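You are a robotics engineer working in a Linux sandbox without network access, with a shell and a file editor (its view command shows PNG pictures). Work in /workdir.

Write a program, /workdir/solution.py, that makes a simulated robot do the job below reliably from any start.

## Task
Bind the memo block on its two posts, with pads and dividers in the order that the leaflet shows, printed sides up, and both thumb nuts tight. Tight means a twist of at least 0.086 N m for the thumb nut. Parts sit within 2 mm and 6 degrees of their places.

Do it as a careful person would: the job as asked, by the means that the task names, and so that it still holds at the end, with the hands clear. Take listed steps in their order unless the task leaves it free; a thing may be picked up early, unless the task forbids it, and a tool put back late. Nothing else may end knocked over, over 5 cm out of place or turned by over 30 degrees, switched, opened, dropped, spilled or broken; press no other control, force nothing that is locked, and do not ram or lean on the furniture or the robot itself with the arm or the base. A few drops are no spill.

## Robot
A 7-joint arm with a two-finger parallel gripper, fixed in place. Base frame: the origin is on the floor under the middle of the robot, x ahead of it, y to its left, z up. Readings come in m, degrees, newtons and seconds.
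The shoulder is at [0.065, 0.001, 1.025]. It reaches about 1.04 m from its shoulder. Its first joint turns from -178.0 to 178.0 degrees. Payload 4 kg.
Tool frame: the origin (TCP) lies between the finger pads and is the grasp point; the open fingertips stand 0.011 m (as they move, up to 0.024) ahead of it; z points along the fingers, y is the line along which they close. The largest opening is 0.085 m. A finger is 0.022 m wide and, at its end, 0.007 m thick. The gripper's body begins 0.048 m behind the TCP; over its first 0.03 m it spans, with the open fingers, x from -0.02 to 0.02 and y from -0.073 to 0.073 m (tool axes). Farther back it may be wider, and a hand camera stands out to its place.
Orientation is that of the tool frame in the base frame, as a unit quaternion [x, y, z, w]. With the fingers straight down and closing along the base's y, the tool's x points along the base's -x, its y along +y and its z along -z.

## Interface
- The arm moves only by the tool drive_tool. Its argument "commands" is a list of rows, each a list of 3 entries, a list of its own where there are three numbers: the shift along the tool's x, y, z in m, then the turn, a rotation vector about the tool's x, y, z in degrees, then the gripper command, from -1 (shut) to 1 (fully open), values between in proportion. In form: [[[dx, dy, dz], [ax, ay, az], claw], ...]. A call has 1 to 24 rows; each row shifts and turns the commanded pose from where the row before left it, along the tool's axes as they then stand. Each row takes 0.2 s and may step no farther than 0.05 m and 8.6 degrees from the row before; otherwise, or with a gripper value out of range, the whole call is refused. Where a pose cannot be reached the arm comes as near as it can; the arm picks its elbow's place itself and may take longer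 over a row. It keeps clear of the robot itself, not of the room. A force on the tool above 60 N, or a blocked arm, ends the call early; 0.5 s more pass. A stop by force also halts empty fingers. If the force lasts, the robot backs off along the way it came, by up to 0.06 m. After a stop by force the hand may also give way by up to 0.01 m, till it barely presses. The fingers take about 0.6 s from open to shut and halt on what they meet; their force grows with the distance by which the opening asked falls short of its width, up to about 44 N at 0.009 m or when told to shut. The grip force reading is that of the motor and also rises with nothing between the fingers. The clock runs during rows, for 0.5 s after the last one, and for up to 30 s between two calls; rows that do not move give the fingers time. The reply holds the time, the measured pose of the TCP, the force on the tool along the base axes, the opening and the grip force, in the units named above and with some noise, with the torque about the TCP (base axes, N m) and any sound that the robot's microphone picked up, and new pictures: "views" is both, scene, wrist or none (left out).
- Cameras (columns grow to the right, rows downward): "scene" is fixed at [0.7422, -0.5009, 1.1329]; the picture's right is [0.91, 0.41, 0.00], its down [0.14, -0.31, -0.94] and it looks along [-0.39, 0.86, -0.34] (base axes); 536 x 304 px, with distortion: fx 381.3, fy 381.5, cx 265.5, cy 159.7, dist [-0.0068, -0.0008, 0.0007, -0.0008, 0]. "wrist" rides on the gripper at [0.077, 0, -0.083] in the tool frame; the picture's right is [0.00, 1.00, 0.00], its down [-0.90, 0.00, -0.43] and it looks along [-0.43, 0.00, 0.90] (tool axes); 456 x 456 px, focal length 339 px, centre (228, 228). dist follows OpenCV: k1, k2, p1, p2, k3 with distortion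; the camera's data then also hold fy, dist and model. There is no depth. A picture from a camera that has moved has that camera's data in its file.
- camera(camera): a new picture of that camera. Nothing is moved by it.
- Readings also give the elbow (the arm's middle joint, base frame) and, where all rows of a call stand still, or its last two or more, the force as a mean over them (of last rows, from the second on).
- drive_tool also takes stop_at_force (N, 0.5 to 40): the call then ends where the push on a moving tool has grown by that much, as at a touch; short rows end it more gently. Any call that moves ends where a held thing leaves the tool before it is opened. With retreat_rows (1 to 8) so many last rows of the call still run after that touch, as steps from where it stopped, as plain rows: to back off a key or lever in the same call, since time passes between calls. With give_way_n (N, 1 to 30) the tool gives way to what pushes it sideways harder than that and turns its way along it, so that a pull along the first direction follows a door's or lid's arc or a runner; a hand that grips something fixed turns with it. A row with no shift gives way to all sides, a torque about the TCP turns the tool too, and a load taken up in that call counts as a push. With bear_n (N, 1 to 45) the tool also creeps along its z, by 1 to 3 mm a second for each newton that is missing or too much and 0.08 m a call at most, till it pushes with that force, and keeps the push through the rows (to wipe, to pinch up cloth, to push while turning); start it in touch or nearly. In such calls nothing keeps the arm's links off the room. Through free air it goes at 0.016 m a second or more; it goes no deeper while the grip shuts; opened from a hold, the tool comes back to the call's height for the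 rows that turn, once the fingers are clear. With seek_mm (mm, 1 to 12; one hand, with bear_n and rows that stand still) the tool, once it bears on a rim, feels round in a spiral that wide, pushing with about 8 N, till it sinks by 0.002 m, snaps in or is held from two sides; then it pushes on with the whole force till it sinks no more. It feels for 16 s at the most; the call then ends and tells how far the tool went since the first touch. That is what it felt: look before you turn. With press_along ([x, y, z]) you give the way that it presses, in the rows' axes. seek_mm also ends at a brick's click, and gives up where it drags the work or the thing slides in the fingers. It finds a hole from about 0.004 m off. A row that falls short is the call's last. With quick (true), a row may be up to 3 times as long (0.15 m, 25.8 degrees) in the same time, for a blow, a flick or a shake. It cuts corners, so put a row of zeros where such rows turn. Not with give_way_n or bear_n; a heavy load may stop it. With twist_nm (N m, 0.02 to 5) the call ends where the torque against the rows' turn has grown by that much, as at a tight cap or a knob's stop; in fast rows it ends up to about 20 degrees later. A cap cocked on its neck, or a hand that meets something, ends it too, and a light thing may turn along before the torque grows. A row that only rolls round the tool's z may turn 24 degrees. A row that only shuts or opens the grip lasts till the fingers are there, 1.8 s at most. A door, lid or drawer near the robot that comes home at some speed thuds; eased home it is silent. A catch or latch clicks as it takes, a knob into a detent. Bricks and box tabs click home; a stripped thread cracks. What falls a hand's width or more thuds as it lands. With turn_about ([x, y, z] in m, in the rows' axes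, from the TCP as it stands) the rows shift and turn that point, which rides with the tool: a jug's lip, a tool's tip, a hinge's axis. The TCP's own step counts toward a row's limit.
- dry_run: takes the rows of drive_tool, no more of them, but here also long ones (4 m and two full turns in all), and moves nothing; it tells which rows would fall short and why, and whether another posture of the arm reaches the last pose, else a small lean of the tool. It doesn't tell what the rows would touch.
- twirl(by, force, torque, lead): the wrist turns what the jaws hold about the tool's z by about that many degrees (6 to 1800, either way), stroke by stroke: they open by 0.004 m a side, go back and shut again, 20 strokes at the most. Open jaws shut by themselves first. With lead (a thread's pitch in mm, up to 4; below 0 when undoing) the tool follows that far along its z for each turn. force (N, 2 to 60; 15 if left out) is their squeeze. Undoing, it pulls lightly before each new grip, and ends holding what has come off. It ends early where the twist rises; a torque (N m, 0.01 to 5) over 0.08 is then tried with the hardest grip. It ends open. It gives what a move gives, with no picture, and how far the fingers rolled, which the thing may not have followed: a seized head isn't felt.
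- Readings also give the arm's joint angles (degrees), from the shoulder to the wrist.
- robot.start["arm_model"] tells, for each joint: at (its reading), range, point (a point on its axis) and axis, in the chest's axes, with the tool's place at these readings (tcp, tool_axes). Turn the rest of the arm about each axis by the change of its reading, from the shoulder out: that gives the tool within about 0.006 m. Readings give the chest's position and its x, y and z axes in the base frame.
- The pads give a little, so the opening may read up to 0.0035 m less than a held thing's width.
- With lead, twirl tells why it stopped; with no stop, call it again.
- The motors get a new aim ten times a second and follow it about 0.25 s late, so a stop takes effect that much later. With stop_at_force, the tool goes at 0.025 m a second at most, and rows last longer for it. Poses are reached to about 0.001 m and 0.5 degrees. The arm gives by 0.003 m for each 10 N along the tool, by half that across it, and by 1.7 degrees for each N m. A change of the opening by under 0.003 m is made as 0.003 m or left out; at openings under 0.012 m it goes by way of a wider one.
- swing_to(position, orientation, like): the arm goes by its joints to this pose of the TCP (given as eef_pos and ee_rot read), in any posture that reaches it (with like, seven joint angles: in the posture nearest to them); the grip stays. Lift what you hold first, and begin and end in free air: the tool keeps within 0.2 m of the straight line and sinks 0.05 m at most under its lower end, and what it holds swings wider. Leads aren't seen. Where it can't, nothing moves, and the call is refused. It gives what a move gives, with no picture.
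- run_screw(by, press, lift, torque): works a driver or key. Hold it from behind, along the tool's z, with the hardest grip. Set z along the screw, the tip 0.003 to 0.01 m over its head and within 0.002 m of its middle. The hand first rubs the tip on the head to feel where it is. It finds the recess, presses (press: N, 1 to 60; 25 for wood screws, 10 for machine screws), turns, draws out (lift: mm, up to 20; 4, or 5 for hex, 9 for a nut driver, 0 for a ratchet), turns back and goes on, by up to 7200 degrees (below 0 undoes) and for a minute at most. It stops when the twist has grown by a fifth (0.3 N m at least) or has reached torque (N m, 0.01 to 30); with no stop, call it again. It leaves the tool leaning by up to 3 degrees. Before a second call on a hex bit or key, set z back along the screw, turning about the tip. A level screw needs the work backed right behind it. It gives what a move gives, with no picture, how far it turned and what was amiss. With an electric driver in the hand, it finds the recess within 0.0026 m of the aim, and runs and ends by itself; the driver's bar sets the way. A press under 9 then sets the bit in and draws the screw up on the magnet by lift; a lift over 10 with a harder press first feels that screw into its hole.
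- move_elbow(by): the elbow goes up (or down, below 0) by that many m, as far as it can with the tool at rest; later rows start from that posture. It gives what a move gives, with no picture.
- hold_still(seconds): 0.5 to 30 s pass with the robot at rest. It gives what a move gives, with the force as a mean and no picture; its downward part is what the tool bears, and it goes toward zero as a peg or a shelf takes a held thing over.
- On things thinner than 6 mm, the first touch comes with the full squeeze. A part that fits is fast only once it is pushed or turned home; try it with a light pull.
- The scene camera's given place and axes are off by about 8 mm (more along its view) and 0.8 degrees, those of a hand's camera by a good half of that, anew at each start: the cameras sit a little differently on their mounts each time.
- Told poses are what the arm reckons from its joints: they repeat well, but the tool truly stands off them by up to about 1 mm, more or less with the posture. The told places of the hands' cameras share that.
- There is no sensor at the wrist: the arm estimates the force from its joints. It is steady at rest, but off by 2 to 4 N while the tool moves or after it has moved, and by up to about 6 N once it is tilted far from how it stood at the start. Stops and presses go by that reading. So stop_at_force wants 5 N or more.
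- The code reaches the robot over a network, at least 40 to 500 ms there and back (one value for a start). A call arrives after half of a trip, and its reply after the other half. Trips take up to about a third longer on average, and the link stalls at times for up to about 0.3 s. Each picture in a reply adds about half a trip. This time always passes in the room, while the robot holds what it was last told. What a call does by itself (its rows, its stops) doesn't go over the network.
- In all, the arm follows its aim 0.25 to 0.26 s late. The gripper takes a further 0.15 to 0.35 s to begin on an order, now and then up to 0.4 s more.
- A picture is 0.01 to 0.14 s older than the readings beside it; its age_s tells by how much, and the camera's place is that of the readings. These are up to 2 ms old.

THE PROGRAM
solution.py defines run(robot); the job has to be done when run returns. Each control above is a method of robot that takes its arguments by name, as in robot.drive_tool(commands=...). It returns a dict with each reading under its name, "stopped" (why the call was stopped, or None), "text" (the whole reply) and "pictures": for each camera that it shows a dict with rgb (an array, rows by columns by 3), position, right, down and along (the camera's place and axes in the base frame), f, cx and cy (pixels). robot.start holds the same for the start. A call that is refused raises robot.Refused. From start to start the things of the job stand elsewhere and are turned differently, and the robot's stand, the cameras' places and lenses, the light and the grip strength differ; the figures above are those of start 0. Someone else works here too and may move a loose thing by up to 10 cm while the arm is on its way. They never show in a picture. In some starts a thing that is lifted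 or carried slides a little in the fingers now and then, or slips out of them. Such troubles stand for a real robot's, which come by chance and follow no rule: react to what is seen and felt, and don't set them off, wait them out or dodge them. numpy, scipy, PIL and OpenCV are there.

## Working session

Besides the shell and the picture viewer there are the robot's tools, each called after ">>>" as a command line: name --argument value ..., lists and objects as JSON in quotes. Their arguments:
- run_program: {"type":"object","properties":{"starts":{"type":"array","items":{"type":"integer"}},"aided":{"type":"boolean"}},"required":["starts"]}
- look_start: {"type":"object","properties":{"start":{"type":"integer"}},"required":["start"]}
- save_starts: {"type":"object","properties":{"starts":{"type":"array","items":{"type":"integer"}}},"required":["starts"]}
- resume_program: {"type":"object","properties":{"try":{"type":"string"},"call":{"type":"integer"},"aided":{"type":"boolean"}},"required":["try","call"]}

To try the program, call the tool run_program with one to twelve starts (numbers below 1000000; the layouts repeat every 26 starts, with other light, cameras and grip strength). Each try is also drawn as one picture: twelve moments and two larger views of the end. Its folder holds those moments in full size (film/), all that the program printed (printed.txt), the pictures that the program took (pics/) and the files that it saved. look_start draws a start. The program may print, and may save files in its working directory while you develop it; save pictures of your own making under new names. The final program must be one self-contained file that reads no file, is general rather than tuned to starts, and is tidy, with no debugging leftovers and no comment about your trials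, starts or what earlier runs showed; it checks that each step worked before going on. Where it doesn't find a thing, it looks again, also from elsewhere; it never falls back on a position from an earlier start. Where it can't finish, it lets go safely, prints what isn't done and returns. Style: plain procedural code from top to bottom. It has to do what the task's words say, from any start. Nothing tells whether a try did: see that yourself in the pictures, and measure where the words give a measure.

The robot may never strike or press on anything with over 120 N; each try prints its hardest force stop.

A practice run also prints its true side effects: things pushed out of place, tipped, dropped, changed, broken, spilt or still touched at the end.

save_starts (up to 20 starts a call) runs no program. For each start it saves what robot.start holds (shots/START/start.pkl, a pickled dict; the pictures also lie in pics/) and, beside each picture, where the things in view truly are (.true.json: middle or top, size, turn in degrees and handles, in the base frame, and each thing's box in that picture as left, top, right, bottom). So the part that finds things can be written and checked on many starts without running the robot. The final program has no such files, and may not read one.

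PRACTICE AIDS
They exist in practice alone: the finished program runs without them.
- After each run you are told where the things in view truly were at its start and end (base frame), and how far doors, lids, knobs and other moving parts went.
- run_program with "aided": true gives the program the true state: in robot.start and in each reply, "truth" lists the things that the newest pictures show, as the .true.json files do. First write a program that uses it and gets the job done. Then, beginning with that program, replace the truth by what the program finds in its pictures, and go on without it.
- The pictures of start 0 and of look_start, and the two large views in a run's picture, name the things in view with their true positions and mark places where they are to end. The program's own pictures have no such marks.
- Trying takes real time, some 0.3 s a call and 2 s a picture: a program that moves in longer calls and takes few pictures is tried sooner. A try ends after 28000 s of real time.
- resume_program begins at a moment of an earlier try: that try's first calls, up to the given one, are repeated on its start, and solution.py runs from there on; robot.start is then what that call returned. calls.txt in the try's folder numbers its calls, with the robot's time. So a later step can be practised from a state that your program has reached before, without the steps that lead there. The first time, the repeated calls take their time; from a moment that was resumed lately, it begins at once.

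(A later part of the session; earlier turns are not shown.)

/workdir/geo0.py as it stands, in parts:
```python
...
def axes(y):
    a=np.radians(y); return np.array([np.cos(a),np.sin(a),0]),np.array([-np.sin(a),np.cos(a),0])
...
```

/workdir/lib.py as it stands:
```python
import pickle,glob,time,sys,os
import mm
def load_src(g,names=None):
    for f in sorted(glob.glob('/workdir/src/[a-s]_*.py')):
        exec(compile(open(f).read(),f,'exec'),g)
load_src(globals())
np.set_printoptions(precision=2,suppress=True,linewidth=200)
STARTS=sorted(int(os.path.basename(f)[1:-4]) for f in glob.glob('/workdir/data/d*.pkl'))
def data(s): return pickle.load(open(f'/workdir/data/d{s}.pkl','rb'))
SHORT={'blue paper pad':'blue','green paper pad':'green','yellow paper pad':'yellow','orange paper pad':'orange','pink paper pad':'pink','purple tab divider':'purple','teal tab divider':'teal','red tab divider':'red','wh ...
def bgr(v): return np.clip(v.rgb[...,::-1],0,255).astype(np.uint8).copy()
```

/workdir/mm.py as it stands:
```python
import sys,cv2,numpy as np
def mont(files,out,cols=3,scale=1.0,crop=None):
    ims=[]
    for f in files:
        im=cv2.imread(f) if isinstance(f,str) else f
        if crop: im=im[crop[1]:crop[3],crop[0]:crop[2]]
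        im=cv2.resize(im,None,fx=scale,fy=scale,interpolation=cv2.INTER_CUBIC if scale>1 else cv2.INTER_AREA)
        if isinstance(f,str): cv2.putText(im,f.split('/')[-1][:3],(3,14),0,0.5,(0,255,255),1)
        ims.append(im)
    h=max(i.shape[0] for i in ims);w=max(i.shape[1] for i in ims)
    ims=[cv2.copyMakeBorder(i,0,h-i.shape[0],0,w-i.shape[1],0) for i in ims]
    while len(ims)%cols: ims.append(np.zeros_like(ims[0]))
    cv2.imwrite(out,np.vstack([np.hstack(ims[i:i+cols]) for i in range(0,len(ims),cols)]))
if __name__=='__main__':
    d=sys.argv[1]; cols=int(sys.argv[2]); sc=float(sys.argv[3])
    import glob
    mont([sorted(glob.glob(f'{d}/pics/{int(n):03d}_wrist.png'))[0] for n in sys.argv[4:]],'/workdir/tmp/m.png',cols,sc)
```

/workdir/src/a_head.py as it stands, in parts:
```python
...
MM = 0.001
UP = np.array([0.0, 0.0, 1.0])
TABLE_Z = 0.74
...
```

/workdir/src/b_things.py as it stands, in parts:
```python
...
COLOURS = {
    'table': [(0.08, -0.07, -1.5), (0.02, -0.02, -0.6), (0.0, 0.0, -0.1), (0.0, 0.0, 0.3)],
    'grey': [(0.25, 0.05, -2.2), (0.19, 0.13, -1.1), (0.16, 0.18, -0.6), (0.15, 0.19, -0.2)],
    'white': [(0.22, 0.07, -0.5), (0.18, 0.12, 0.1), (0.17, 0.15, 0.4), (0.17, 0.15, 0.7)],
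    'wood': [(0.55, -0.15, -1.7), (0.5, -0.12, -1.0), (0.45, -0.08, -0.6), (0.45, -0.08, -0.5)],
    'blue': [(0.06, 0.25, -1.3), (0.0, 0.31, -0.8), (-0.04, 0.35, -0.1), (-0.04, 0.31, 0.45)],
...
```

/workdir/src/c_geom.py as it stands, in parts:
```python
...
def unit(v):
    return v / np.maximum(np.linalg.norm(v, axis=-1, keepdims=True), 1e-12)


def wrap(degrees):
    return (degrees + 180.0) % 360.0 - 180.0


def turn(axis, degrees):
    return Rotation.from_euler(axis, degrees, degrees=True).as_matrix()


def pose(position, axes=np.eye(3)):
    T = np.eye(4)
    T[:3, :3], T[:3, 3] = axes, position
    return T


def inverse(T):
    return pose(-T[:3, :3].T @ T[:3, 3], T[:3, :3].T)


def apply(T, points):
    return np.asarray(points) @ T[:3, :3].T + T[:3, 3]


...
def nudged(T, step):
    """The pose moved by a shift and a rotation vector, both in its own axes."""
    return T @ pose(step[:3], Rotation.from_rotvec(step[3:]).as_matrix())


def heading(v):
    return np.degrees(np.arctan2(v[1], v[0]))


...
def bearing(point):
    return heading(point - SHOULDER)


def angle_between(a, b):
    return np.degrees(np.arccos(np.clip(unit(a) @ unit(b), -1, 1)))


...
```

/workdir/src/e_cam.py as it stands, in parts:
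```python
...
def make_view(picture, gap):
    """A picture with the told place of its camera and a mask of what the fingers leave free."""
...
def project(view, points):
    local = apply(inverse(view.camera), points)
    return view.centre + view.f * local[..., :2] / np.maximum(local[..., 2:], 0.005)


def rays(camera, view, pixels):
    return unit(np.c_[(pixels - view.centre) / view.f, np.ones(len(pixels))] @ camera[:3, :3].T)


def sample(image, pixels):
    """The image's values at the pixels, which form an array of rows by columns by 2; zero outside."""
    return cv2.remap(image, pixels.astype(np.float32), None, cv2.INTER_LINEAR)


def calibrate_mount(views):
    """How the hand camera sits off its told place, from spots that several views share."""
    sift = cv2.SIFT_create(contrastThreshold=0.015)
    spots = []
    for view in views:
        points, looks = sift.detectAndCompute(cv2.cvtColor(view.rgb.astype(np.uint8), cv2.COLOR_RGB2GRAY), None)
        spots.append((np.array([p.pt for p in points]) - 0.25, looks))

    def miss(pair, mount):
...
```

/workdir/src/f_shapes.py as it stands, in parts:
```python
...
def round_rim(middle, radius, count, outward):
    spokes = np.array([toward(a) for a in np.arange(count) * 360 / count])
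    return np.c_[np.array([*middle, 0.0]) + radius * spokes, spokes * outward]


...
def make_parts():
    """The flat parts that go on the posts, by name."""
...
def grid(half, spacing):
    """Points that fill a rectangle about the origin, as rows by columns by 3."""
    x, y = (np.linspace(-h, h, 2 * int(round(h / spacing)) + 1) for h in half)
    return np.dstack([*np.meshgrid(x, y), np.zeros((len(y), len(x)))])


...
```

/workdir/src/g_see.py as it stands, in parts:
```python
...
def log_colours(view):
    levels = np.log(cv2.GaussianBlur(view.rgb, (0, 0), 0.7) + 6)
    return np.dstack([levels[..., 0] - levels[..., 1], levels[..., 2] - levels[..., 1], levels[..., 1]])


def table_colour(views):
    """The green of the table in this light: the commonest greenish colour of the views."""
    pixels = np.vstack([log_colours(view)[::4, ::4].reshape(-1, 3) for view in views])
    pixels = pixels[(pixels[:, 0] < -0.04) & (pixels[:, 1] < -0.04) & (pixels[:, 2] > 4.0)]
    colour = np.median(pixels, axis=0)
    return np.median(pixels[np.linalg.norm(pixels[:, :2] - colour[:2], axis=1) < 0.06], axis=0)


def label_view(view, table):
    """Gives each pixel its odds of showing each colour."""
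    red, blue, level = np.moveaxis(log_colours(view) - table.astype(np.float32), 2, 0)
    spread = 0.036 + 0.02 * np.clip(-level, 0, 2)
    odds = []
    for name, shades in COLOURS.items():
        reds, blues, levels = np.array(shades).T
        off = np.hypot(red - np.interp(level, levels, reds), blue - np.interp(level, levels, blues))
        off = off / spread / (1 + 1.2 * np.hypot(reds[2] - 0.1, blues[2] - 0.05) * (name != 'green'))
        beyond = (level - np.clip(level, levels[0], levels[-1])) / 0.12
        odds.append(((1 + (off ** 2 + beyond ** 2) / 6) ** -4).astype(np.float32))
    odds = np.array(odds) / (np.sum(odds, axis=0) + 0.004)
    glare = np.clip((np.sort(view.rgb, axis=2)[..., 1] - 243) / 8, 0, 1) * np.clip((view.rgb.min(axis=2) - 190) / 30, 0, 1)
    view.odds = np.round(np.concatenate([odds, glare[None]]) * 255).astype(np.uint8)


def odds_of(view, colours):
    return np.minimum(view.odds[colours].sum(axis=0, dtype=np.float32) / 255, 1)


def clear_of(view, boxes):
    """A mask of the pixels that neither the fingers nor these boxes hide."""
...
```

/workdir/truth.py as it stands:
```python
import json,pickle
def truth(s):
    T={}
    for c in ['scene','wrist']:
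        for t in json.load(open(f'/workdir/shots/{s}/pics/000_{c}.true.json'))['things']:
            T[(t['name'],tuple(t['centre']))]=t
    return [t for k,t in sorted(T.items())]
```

View /workdir/tmp/m.png

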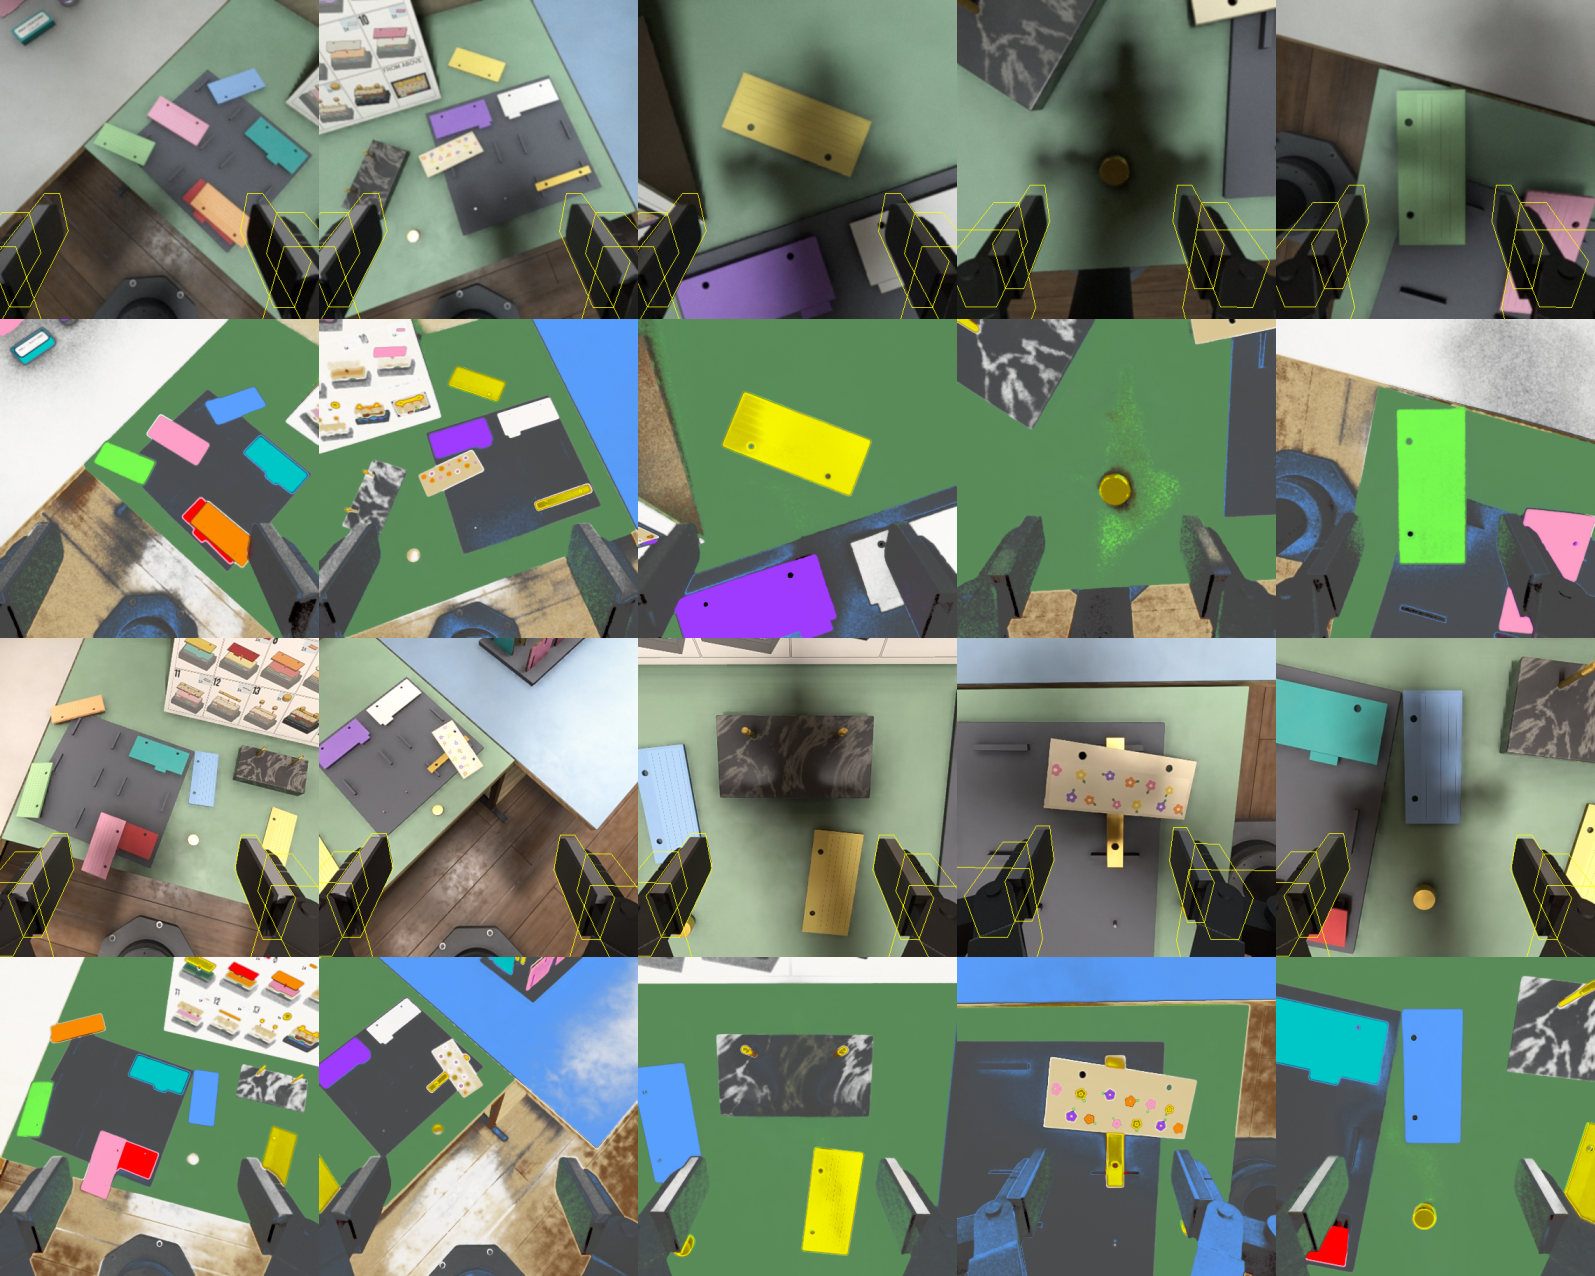

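```bash
cd /workdir && python3 - <<'E'
import re
s=open('src/b_things.py').read()
s=s.replace("'grey': [(0.25, 0.05, -2.2), (0.19, 0.13, -1.1), (0.16, 0.18, -0.6), (0.15, 0.19, -0.2)],","'grey': [(0.22, 0.1, -2.2), (0.17, 0.17, -1.1), (0.15, 0.19, -0.6), (0.15, 0.2, -0.2)],")
s=s.replace("'wood': [(0.55, -0.15, -1.7), (0.5, -0.12, -1.0), (0.45, -0.08, -0.6), (0.45, -0.08, -0.5)],","'wood': [(0.45, -0.08, -1.9), (0.42, -0.05, -1.2), (0.38, -0.02, -0.8), (0.33, 0.02, -0.55)],")
s=s.replace("'table': [(0.08, -0.07, -1.5), (0.02, -0.02, -0.6)","'table': [(0.07, -0.13, -1.5), (0.02, -0.04, -0.6)")
open('src/b_things.py','w').write(s)
s=open('src/g_see.py').read()
s=s.replace("(name != 'green'))","(name not in ('green', 'blue')))")
open('src/g_see.py','w').write(s)
E
cat > src/h_find.py <<'E'


# ---------------------------------------------------------------- finding things in pictures

def mosaic(views, points, layers, hiders=()):
    """What the views show at these points: the mean of each layer (a picture made from a view), and where any view reaches."""
    sums, weights = np.zeros((len(layers), *points.shape[:2]), np.float32), np.zeros(points.shape[:2], np.float32)
    for view in views:
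        pixels = project(view, points)
        weight = sample(clear_of(view, hiders), pixels)
        sums += [weight * sample(layer(view), pixels) for layer in layers]
        weights += weight
    return (*(sums / np.maximum(weights, 1e-3)), weights > 0.5)


def stencils(thing, yaw, step, margin):
    """The thing's face and a band around it, as they lie at this yaw."""
    points = grid([np.ceil((np.hypot(*thing.half) + margin) / step) * step] * 2, step) @ turn('z', yaw)
    outside = (abs(points[..., :2]) - thing.half).max(axis=2)
    if thing.name == 'nut':
        outside = np.linalg.norm(points, axis=2) - thing.half[0]
    face, band = outside < -step / 4, (outside > step) & (outside < margin)
    return (face / face.sum()).astype(np.float32), (band / band.sum()).astype(np.float32)


def search(thing, points, face_score, band_score, allowed, count=1):
    """Slides the thing's outline over a mosaic of points; gives the best poses as (score, pose)."""
    step = points[0, 1, 0] - points[0, 0, 0]
    best, best_yaw = np.full(allowed.shape, -9.0, np.float32), np.zeros(allowed.shape)
    for yaw in [0] if thing.name == 'nut' else np.arange(0, 180, min(5, np.degrees(3 * step / thing.half[0]))):
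        face, band = stencils(thing, yaw, step, max(0.009, 4 * step))
        score = (cv2.filter2D(face_score, -1, face, borderType=cv2.BORDER_CONSTANT)
                 + cv2.filter2D(band_score, -1, band, borderType=cv2.BORDER_CONSTANT))
        best_yaw[score > best] = yaw
        best = np.maximum(best, score)
    best[~allowed] = -9
    found = []
    for _ in range(count):
        at = np.unravel_index(np.argmax(best), best.shape)
        found.append((float(best[at]), pose(points[at], turn('z', best_yaw[at]))))
        best[np.linalg.norm(points - points[at], axis=2) < 1.8 * thing.half[1]] = -9
    return found


def edge_matches(thing, T, view, own, clear, reach, with_bores):
    """Looks across the thing's outline for the nearest edges at which its colour ends."""
    rim = np.vstack([thing.rim, thing.bores]) if with_bores else thing.rim
    points, normals = rim[:, :3].copy(), rim[:, 3:]
    side_shows = np.sum(normals * (apply(inverse(T), view.camera[:3, 3]) - points), axis=1) > 0
    top = project(view, apply(T, points))
    points[side_shows, 2] -= thing.thick
    pixels = project(view, apply(T, points))
    along = unit(project(view, apply(T, points + np.cross(UP, normals) * MM)) - pixels)
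    across = along[:, ::-1] * [-1, 1]
    offsets = np.arange(-reach - 3, reach + 3.1, 0.5)
    lines = pixels[:, None] + offsets[:, None] * across[:, None]
    colours = sum(sample(view.rgb, lines + k * along[:, None]) for k in (-1, 0, 1)) / 3
    slope = np.linalg.norm(colours[:, 2:] - colours[:, :-2], axis=2)
    slope = np.pad(slope, ((0, 0), (1, 1)), mode='edge')
    inside = sample(own, lines)
    inner, outer = (inside[:, :-12] + inside[:, 2:-10]) / 2, np.minimum(inside[:, 12:], inside[:, 10:-2])
    peak = (slope[:, 6:-6] >= slope[:, 5:-7]) & (slope[:, 6:-6] >= slope[:, 7:-5])
    score = peak * slope[:, 6:-6] * (0.1 + inner) * (1.25 - outer) / (1 + (offsets[6:-6] / reach) ** 2)
    rows, at = np.arange(len(points)), np.argmax(score, axis=1)
    before, middle, after = (slope[rows, at + 6 + k] for k in (-1, 0, 1))
    offset = offsets[at + 6] + 0.25 * (before - after) / np.minimum(before - 2 * middle + after, -1e-6)
    visible = sample(clear, lines[:, [0, len(offsets) // 2, -1]]).min(axis=1) > 0.99
    good = visible & (score[rows, at] > 3) & (inner[rows, at] > 0.2)
    side = np.abs(np.sum((pixels - top) * across, axis=1))
    weight = np.minimum(score[rows, at] / 12, 1) / (1 + np.minimum(side, 2))
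    target = np.sum(pixels * across, axis=1) + offset
    return Record(view=view, points=points[good], across=across[good], target=target[good], weight=weight[good],
                  visible=visible.sum())


def fit(thing, T, views, hiders=(), slack=(0.02, 0.02, 0.02, 0.4, 0.4, 0.4), first_miss=0.008, with_bores=True):
    """Moves a pose till the thing's outline lies on the edges in the views; slack is how far it may be off, in its own axes.
    Gives the pose and the share of the outline in sight that lies on edges."""
    looks = [(view, odds_of(view, thing.colours), clear_of(view, hiders)) for view in views]
    step, share = np.zeros(6), 0.0
    for miss in (first_miss, first_miss / 2, first_miss / 4, 0, 0):
        matches = []
        for view, own, clear in looks:
            reach = np.clip(round(miss * view.f / np.linalg.norm(view.camera[:3, 3] - T[:3, 3])), 2, 30)
            matches.append(edge_matches(thing, nudged(T, step), view, own, clear, reach, with_bores and miss < 0.003))

        def errors(step):
            moved = nudged(T, step)
            return [np.sum(project(m.view, apply(moved, m.points)) * m.across, axis=1) - m.target for m in matches]

        weights = np.concatenate([m.weight for m in matches])
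        if len(weights) < 8:
            return T, 0.0
        for _ in range(4):
            error = np.concatenate(errors(step))
            slopes = np.array([np.concatenate(errors(step + d)) - error for d in np.eye(6) * 1e-5]).T / 1e-5
            trust = weights ** 2 / (1 + (error / (0.5 + 250 * miss)) ** 2)
            prior = np.diag(1 / np.square(slack))
            step = step - np.linalg.solve(slopes.T @ (trust[:, None] * slopes) + prior, slopes.T @ (trust * error) + prior @ step)
        share = np.sum(abs(np.concatenate(errors(step))) < 1.2) / max(sum(m.visible for m in matches), len(thing.rim) / 3)
    return nudged(T, step), float(share)


def half_turned(T):
    return T @ pose(np.zeros(3), turn('z', 180))


def hole_evidence(thing, T, views, hiders=()):
    """How clearly the holes, and the tab if there is one, show where this pose has them."""
    spots = np.array([np.vstack([hole + round_rim((0, 0), radius, 12, 1)[:, :3] for radius in (0.001, 0.006)]) for hole in thing.holes])
    level, own, seen = mosaic(views, apply(T, spots), [lambda v: np.log(v.rgb.sum(axis=2) + 20),
                                                       lambda v: odds_of(v, thing.colours)], hiders)
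    contrast = np.abs(np.median(level[:, 12:], axis=1) - level[:, :12].mean(axis=1)).clip(0, 0.4)
    evidence = np.sum(contrast * own[:, 12:].mean(axis=1) * seen.all(axis=1))
    if thing.tab is not None:
        tab = grid((0.009, 0.002), 0.002) + [thing.tab, -thing.half[1] - 0.005, 0]
        evidence += 0.4 * mosaic(views, apply(T, tab), [lambda v: odds_of(v, thing.colours)], hiders)[0].mean()
    return evidence


def face_share(thing, T, views, colours, hiders=()):
    """The share of the thing's face in sight that has these colours."""
    shows, seen = mosaic(views, apply(T, grid(thing.half * 0.72, thing.half[1] / 5)), [lambda v: odds_of(v, colours)], hiders)
    return float(shows[seen].mean()) if seen.mean() > 0.3 else 0.0
E
cat > t3.py <<'E'
from lib import *
M=pickle.load(open('tmp/mounts.pkl','rb'))
def prep(s):
    d=data(s); V=[make_view(x['pic'],x['gap']) for x in d['shots']]; tc=table_colour(V[:5])
    for v,x in zip(V,d['shots']): v.camera=nudged(v.told,M[s][1]); label_view(v,tc); v.tag=x['tag']
    return d,V
def err(T,t,p):
    c=apply(T,[0,-0.004*(p.tab is not None),-p.thick/2])
    return np.r_[(c-t['centre'])*1000,wrap(heading(T[:3,0])-t['yaw']),angle_between(T[:3,2],UP)-t['tilt']]
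def draw(v,p,T,im=None,c=(0,255,255),k=1):
    im=bgr(v) if im is None else im
    for q in project(v,apply(T,np.vstack([p.rim,p.bores])[:,:3])): cv2.circle(im,tuple(np.round(((q+.5)*k-.5)*8).astype(int).clip(-9999,99999).tolist()),4,c,-1,cv2.LINE_AA,3)
    return im
if __name__=='__main__':
  ims=[];A=[]
  for s in STARTS:
    d,V=prep(s); parts=make_parts(); SH=sorted({c for p in parts.values() for c in p.colours})
    for t in d['truth']:
        n=SHORT.get(t['name'])
        if n not in parts: continue
        p=parts[n]; vs=[v for v in V if v.tag.startswith(t['name'])]
        P=grid((0.15,0.15),0.002)+[*t['centre'][:2],0.755]
        own,oth,seen=mosaic(vs,P,[lambda v:odds_of(v,p.colours),lambda v:odds_of(v,[c for c in SH if c not in p.colours])])
        (sc,T),=search(p,P,(1.5*own+0.7*oth-0.5)*seen,-own*seen,seen)
        T,sh=fit(p,T,vs,with_bores=False)
        ev=[hole_evidence(p,X,vs) for X in (T,half_turned(T))]
        if ev[1]>ev[0]: T=half_turned(T)
        T,sh=fit(p,T,vs,first_miss=0.004)
        e=err(T,t,p); 
        if n=='strip': e[3]=wrap(2*e[3])/2
        T1,sh1=fit(p,T,vs[-1:],first_miss=0.004); e1=err(T1,t,p)
        A.append(np.r_[e,e1-e])
        if abs(e[:3]).max()>2 or abs(e[3:]).max()>1.5 or sh<0.6 or (n!='strip' and abs(ev[0]-ev[1])<0.25):
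            print(s,n,round(sc,2),round(sh,2),np.array(ev),e,round(face_share(p,T,vs,p.colours),2)); ims.append(draw(vs[-1],p,T)[:380,50:400])
  A=np.array(A); print(np.median(A,0),np.percentile(abs(A),80,axis=0),sep='\n')
  mm.mont(ims[:20],'tmp/m.png',5,0.85)
E
time python3 t3.py
```

```text
104 red 0.29 0.18 [0.06 0.  ] [  -0.76    1.78    2.14 -173.28   11.21] 0.24
104 strip 0.62 0.61 [0.41 0.41] [ 0.13 -0.22  8.57  0.32 21.39] 0.95
105 green 0.87 0.9 [0.02 0.79] [-0.    0.23 -0.62  0.29  1.76] 0.98
105 strip 0.96 1.0 [0.78 0.78] [-0.64 -0.11  0.21  0.29  8.58] 0.85
107 strip 0.49 0.47 [0.38 0.38] [0.23 0.25 0.28 0.14 1.33] 0.36
109 green -9.0 0.0 [0. 0.] [-150. -150.    3.  -15.   -7.] 0.0
109 teal -0.04 0.0 [0. 0.] [ 152.    -48.54    0.   -165.      0.  ] 0.0
109 red 0.47 0.2 [0.   0.01] [ 29.92 -30.06   0.06  -0.14   2.61] 0.52
109 orange -9.0 0.0 [0. 0.] [-150. -150.   11.   86.    0.] 0.0
109 pink -0.04 0.0 [0. 0.] [150. -48.  -4. 162.   0.] 0.0
109 strip 0.56 0.55 [0.08 0.08] [ 49.85 -76.05 -13.39  66.33   8.61] 0.98
112 blue 0.95 0.95 [0.03 0.79] [ 0.13 -0.28  2.09  0.45 -0.13] 0.99
112 green 0.92 0.99 [0.78 0.01] [ 0.31 -0.96  2.01 -0.22 -0.3 ] 0.96
112 yellow 0.95 0.98 [0.03 0.78] [-0.44 -0.23  2.83 -0.21  0.45] 0.97
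112 orange 0.93 0.99 [0.79 0.01] [ 0.19 -0.48  2.78  0.51 -0.58] 0.98
112 pink 0.92 0.96 [0.04 0.79] [-0.28 -0.62  2.13  0.23 -0.03] 0.98
112 strip 0.95 1.0 [0.79 0.79] [ 0.1   0.1   2.07 -0.33  5.05] 0.95
113 blue 0.94 0.9 [0.01 0.79] [ 0.89 -1.3   6.18  0.35  0.94] 0.99
113 purple 0.87 1.0 [0.   1.19] [-0.52 -0.69  5.02 -0.09  1.15] 0.99
113 green 0.88 0.95 [0.76 0.03] [ 0.98 -0.72  5.22  0.16 -0.2 ] 0.94
113 teal 0.9 0.97 [0.03 1.19] [ 0.39 -0.53  5.38  0.19  1.4 ] 0.99
113 yellow 0.93 0.99 [0.79 0.03] [-1.31 -1.96  5.45 -0.06  0.96] 0.99
113 red 0.29 0.44 [0.01 0.4 ] [-0.02 -1.08  4.59  0.14  0.83] 0.01
113 orange 0.91 0.94 [0.79 0.02] [ 0.15 -1.36  5.35 -0.15  0.47] 0.98
113 white 0.78 1.0 [0.02 1.09] [-0.22 -1.16  5.67 -0.06  1.1 ] 0.89
113 pink 0.95 0.97 [0.03 0.79] [ 0.83 -1.43  5.5  -0.05  0.62] 0.99
113 cover 0.68 1.0 [0.71 0.12] [-0.54 -0.7   6.31 -0.07 -0.31] 0.69
113 strip 0.9 0.97 [0.76 0.76] [-0.87 -0.83  5.64 -0.06 10.67] 0.87
116 blue 0.9 0.98 [0.79 0.04] [-0.31  0.57  0.41  0.03  1.63] 0.99
116 purple 0.89 0.56 [0.09 0.44] [ 0.48 -1.24 -0.37 -0.9   7.74] 0.97
116 strip 0.95 0.99 [0.77 0.77] [-0.22  0.51  0.33 -0.23  6.48] 0.9
118 teal 0.91 1.0 [0.03 1.19] [-0.17 -0.3  -2.08  0.28  0.23] 0.99
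118 red 0.61 0.55 [0.03 0.42] [ 0.8  -0.74 -1.83  0.2   0.58] 0.57
118 strip 0.51 0.52 [0.4 0.4] [-0.31 -0.27 -1.16  0.24  1.07] 0.37
122 strip 0.69 0.71 [0.54 0.54] [ 0.21 -0.81 -1.07 -0.47  2.89] 0.67
123 teal 0.67 0.6 [0.13 0.79] [-0.18 -0.43  0.65 -0.36  1.66] 0.76
123 strip 0.85 0.82 [0.75 0.75] [-0.27  0.18 -1.63 -0.24  7.26] 0.76
129 purple 0.45 0.24 [0.09 0.44] [-4.02 -0.37 -5.11 -6.9  18.63] 0.43
129 teal 0.53 0.58 [0.  0.4] [-0.5  -0.53 -0.06  0.3   0.76] 0.36
129 strip 0.77 0.78 [0.63 0.63] [-0.51  0.19  0.36  0.46  1.52] 0.76
[ 0.   -0.23  0.1   0.03  0.39  0.    0.01 -0.01  0.   -0.01]
[0.55 0.79 2.01 0.45 1.   0.13 0.16 0.36 0.04 0.47]
real	1m14.903s
user	1m11.578s
sys	0m2.025s
```

View /workdir/tmp/m.png

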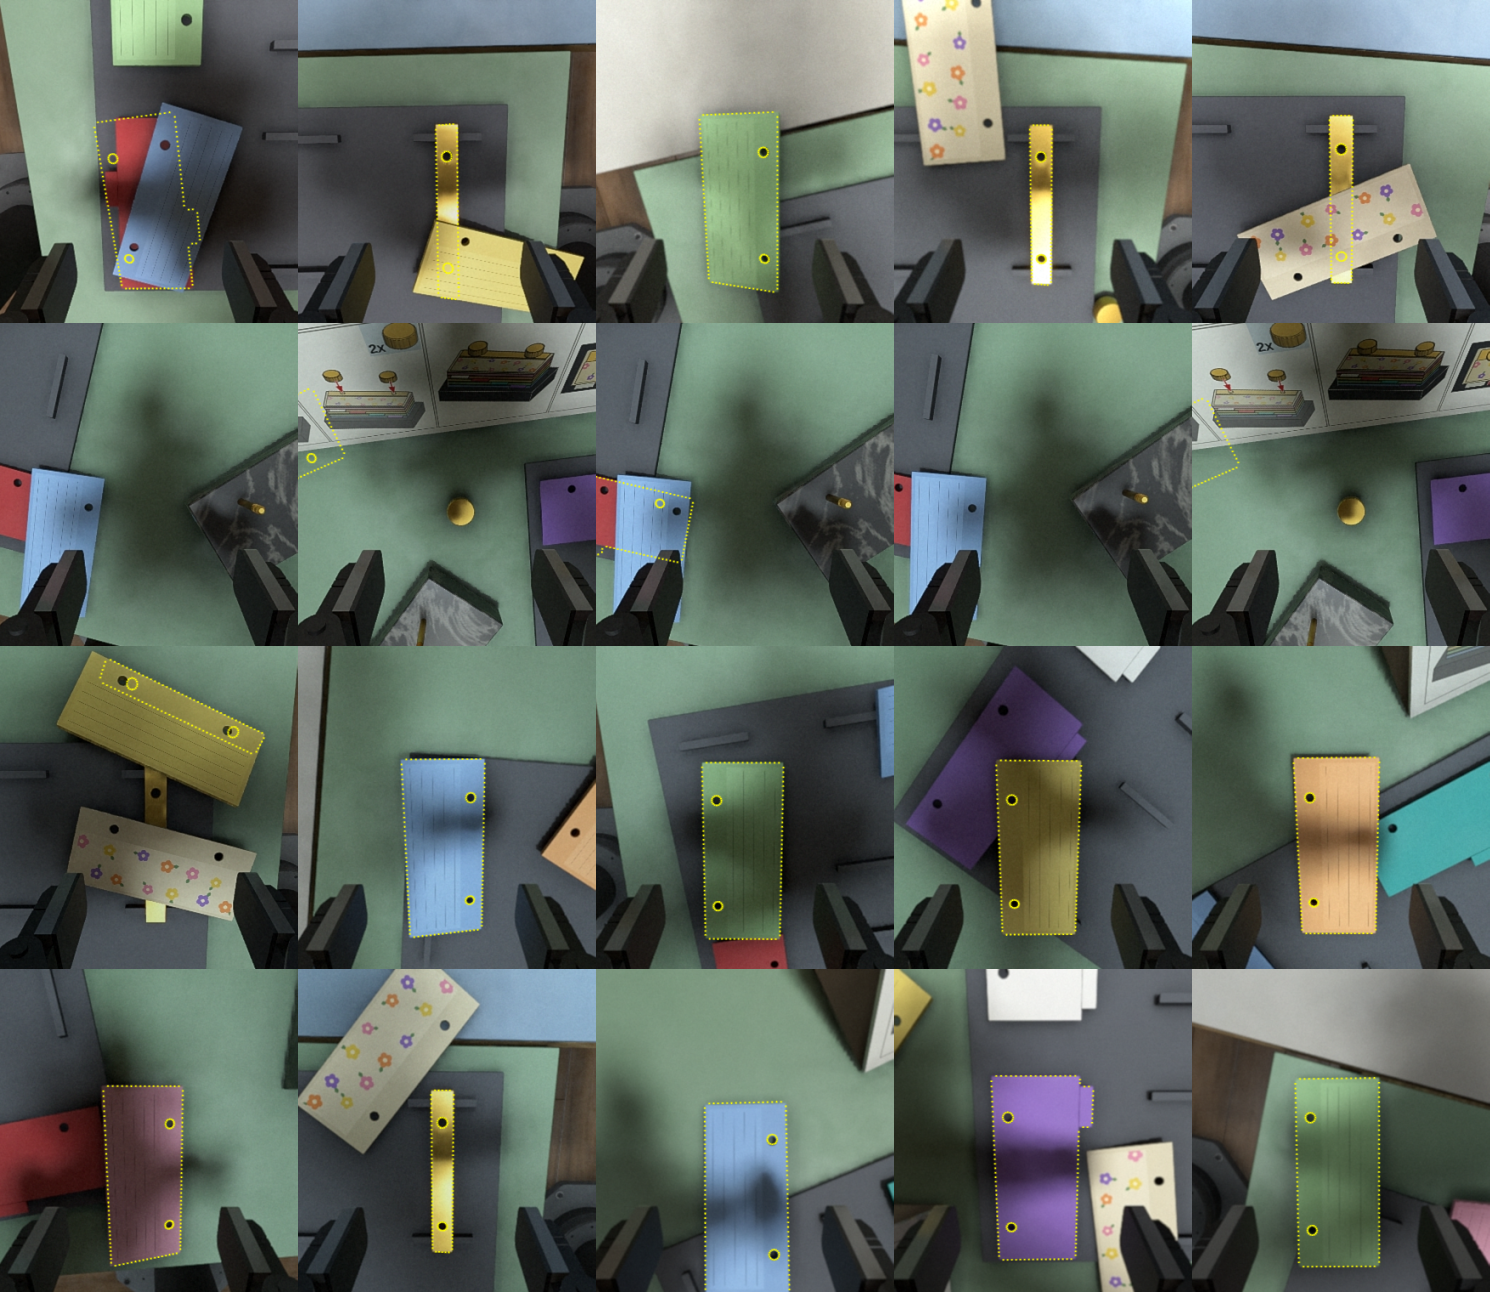

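```bash
cd /workdir
python3 - <<'E'
from t3 import *
from truth import truth
o=[]
for s in sorted(int(x) for x in os.listdir('shots')):
    st=pickle.load(open(f'shots/{s}/start.pkl','rb')); v=make_view(st['pictures']['scene'],0.085)
    c=log_colours(v); g=(c[...,0]<-0.06)&(c[...,1]<-0.06)&(c[...,2]>3.5)
    P=grid((0.9,0.9),0.01)+[0,0,TABLE_Z]; r=np.linalg.norm(P[...,:2],axis=2)
    m=(sample(g.astype(np.float32),project(v,P))>0.5)&(r>0.3)&(r<0.9)
    b=np.degrees(np.arctan2(P[m][:,1],P[m][:,0]-0.06))
    T=[t for t in truth(s) if t['name'] in SHORT]; tb=[bearing(np.array(t['centre'])) for t in T]
    o.append(f"{s}:{np.median(b):.0f}/{np.percentile(b,[4,96]).mean():.0f}[{min(tb):.0f},{max(tb):.0f}]")
print(' '.join(o))
ims=[]
for s in (104,107):
  d,V=prep(s)
  for t in d['truth']:
    if 'board' in t['name'] and t['size'][0]>0.28:
        T=pose([*t['centre'][:2],0.753],turn('z',t['yaw'])); P=apply(T,grid((0.16,0.15),0.0008))
        vs=[v for v in V if v.tag not in('survey','leaflet')]
        *c,seen=mosaic(vs,P,[lambda v,i=i:v.rgb[...,i].copy() for i in (2,1,0)])
        im=np.clip(np.dstack(c)*1.7,0,255).astype(np.uint8).copy()
        for x in (-123,-27,27,123):
            for y in (-92,0,92):
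                cv2.rectangle(im,(int((x-5+160)/.8),int((y-25+150)/.8)),(int((x+5+160)/.8),int((y+25+150)/.8)),(0,255,255))
        ims.append(im[::-1].copy())
d,V=prep(104); t=[t for t in d['truth'] if 'leaflet' in t['name']][0]
for lean in (55,60):
    T=pose(t['centre'],turn('z',t['yaw'])@turn('x',lean)); P=apply(T,grid((0.25,0.2),0.00125))
    *c,seen=mosaic(V[1:6],P,[lambda v,i=i:v.rgb[...,i].copy() for i in (2,1,0)]); ims.append(np.dstack(c).astype(np.uint8)[::-1].copy())
mm.mont(ims,'tmp/m.png',3,1.15)
E
```

```text
0:48/54[-0,95] 1:51/47[4,88] 2:53/46[-1,91] 3:50/51[9,96] 4:45/50[4,91] 5:57/46[-6,93] 6:31/41[-5,88] 7:44/46[7,87] 8:43/48[-1,79] 9:52/47[5,93] 10:44/48[-1,93] 11:3/5[-45,53] 12:47/45[2,88] 13:61/53[12,96] 14:43/41[2,82] 15:44/46[0,80] 16:51/51[6,89] 17:53/51[4,93] 18:48/51[4,94] 19:46/50[1,89] 20:42/42[4,70] 21:56/47[1,95] 22:46/47[-8,93] 23:50/49[2,84] 24:49/45[-1,88] 25:43/45[7,84] 26:63/57[-0,95] 27:51/45[4,88] 34:45/47[-1,79] 37:10/3[-38,53] 38:47/46[2,88] 45:49/50[1,89] 51:47/49[7,84] 52:50/53[-0,95] 78:45/54[-0,95] 1000:46/44[2,88] 1001:54/49[11,96] 50008:47/48[-1,93]
```

View /workdir/tmp/m.png

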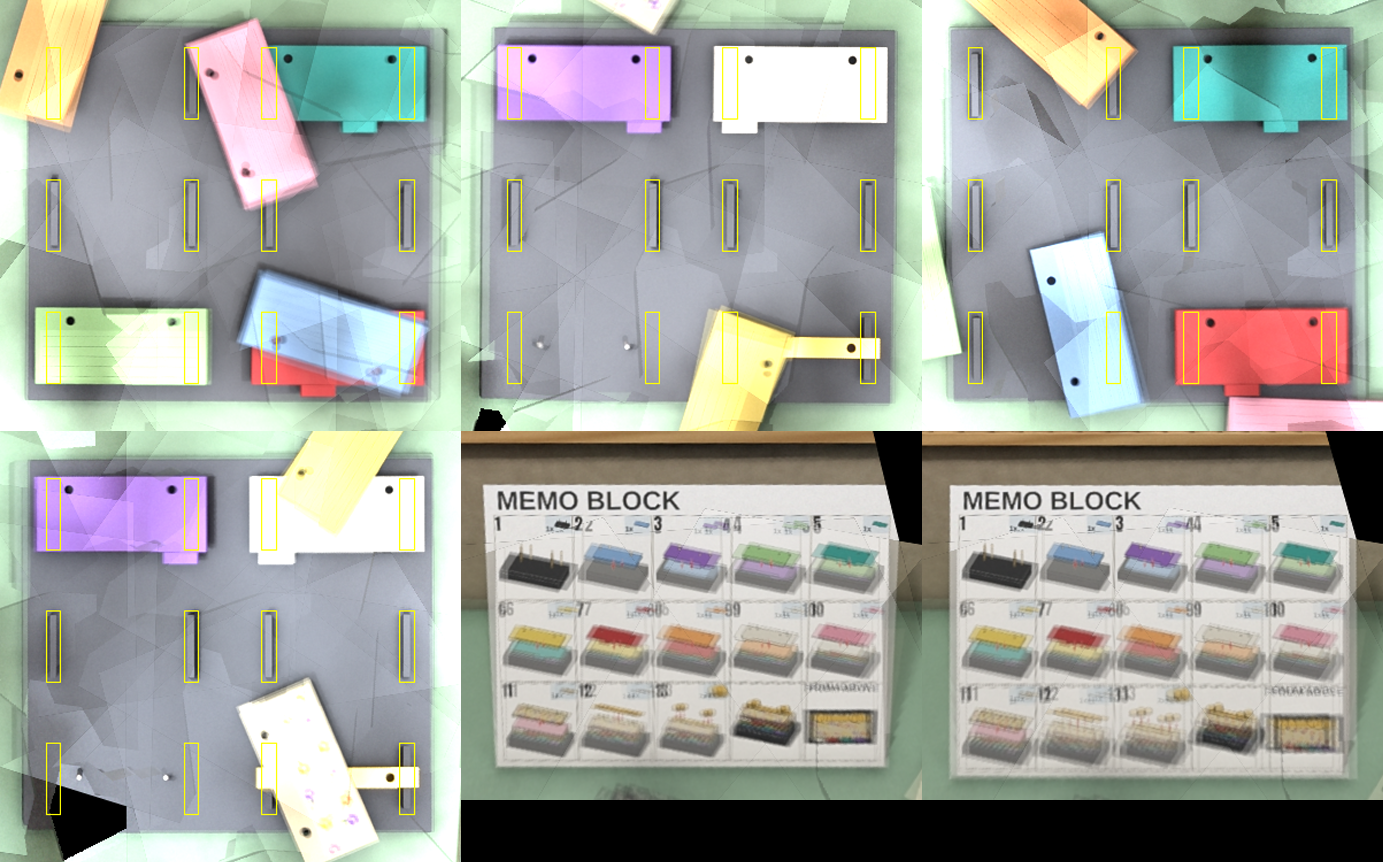

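```bash
cd /workdir && python3 - <<'E'
s=open('src/e_cam.py').read()
i=s.index('def calibrate_mount')
s=s[:i]+'''def crossing(pair, mount):
    """For spots that two views share: by how much their rays miss each other, and where they cross."""
    A, B = nudged(pair.a.told, mount), nudged(pair.b.told, mount)
    ray_a, ray_b = rays(A, pair.a, pair.at_a), rays(B, pair.b, pair.at_b)
    normal, baseline = np.cross(ray_a, ray_b), B[:3, 3] - A[:3, 3]
    size = np.linalg.norm(normal, axis=1) + 1e-9
    depth = np.sum(np.cross(baseline, ray_b) * normal, axis=1) / size ** 2
    return normal @ baseline / size, A[:3, 3] + depth[:, None] * ray_a


def shared_spots(views):
    """Matches small features between all pairs of views."""
    sift = cv2.SIFT_create(contrastThreshold=0.015)
    spots, pairs = [], []
    for view in views:
        grey = cv2.cvtColor(view.rgb.astype(np.uint8), cv2.COLOR_RGB2GRAY)
        points, looks = sift.detectAndCompute(grey, cv2.erode(clear_of(view, ()), np.ones((15, 15))).astype(np.uint8))
        at = np.array([point.pt for point in points]) - 0.25
        for other, other_at, other_looks in spots:
            found = [m for m, second in cv2.BFMatcher().knnMatch(looks, other_looks, 2) if m.distance < 0.7 * second.distance]
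            pair = Record(a=view, b=other, at_a=at[[m.queryIdx for m in found]], at_b=other_at[[m.trainIdx for m in found]])
            miss, places = crossing(pair, np.zeros(6))
            good = (abs(miss) < 0.02) & (abs(places[:, 2] - TABLE_Z - 0.13) < 0.17)
            good &= np.linalg.norm(places - view.told[:3, 3], axis=1) > 0.12
            pair.at_a, pair.at_b = pair.at_a[good], pair.at_b[good]
            pairs.append(pair)
        spots.append((view, at, looks))
    return [pair for pair in pairs if len(pair.at_a) > 3]


def fit_mount(pairs, forward=0.0, forward_slack=0.005):
    """How the hand camera sits off its told place, as a shift and a turn in its own axes."""
    def misses(mount):
        return np.concatenate([crossing(pair, mount)[0] / MM for pair in pairs]
                              + [mount[:2] / 0.02, mount[3:] / 0.04, [(mount[2] - forward) / forward_slack / 4] * 16])

    mount = np.array([0, 0, forward, 0, 0, 0])
    for tolerance in (2.0, 0.7, 0.3):
        mount = least_squares(misses, mount, loss='cauchy', f_scale=tolerance, x_scale=0.01).x
    return mount
'''
open('src/e_cam.py','w').write(s)
E
cat > t4.py <<'E'
from lib import *
M=pickle.load(open('tmp/mounts.pkl','rb'))
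ims=[]
for s in STARTS:
    d=data(s); V=[make_view(x['pic'],x['gap']) for x in d['shots']]
    n=sum(x['tag'] in('survey','leaflet','base') for x in d['shots']); V=V[:n]
    pairs=shared_spots(V); m=fit_mount(pairs); tc=table_colour(V[:5])
    for v in V: v.camera=nudged(v.told,m); label_view(v,tc)
    P=np.vstack([p[abs(g)<0.001] for g,p in (crossing(q,m) for q in pairs)]); P=P[P[:,2]>0.78]
    rng=np.random.default_rng(0); tri=P[rng.integers(len(P),size=(300,3))]
    N=unit(np.cross(tri[:,1]-tri[:,0],tri[:,2]-tri[:,0])); inl=abs(np.einsum('kij,kj->ki',P[None]-tri[:,:1],N))<0.003
    Q=P[inl[np.argmax(inl.sum(1)*(abs(abs(N[:,2])-0.5)<0.35))]]; c=Q.mean(0); nn=np.linalg.svd(Q-c,full_matrices=False)[2][2]; nn*=np.sign(nn[2])
    x=unit(np.cross(UP,nn)); R=np.c_[x,np.cross(nn,x),nn]
    t=[t for t in d['truth'] if 'leaflet' in t['name']][0]; b=[t for t in d['truth'] if 'base' in t['name']][0]
    cc=np.array(t['centre']); off=(cc-c)@nn; cc=cc-nn*off
    print(s,(m-M[s][1])[:3]*1000,np.degrees(m-M[s][1])[3:],len(P),len(Q),round(angle_between(nn,UP),1),round(heading(x),1),t['yaw'],round(off*1000),cc[2].round(4))
    T=pose(cc,R); G=apply(T,grid((0.24,0.19),0.001))
    *cs,seen=mosaic(V[5:6],G,[lambda v,i=i:v.rgb[...,i].copy() for i in (2,1,0)]); ims.append(np.dstack(cs).astype(np.uint8)[::-1].copy())
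mm.mont(ims[:6],'tmp/m.png',3,1.1)
E
python3 t4.py
```

```text
104 [0.13 0.07 0.01] [ 0.02 -0.03 -0.02] 301 221 60.0 -45.0 -45.0 -21 0.8834
105 [0.6  1.47 1.05] [-0.28  0.19  0.24] 327 208 59.4 -48.1 -48.0 -23 0.8849
107 [ 0.2  -0.11  0.2 ] [-0.02 -0.04 -0.01] 259 189 59.8 -44.5 -45.0 -20 0.883
109 [-0.05  0.14  0.03] [0.04 0.04 0.03] 241 186 59.4 -45.5 -45.0 -18 0.8821
112 [-0.33  0.14 -0.02] [0.02 0.06 0.03] 317 229 59.9 -43.5 -43.0 -21 0.8836
113 [-0.68 -0.78 -0.  ] [-0.26  0.09  0.03] 461 339 60.5 -45.6 -46.0 -27 0.8863
116 [ 0.05  0.59 -0.02] [ 0.08 -0.03 -0.02] 215 128 59.8 -44.2 -45.0 -20 0.8833
118 [ 0.16 -0.1   0.05] [-0.02 -0.03 -0.02] 115 70 61.1 -46.5 -46.0 -18 0.8819
122 [ 0.37  0.29 -0.1 ] [ 0.07 -0.1  -0.05] 121 72 58.2 -43.4 -43.0 -17 0.882
123 [0.05 0.   0.18] [-0.02 -0.03 -0.02] 304 238 60.0 -43.9 -44.0 -20 0.883
129 [ 0.17 -0.22 -0.01] [-0.04 -0.02  0.01] 184 135 60.5 -44.1 -44.0 -21 0.8833
```

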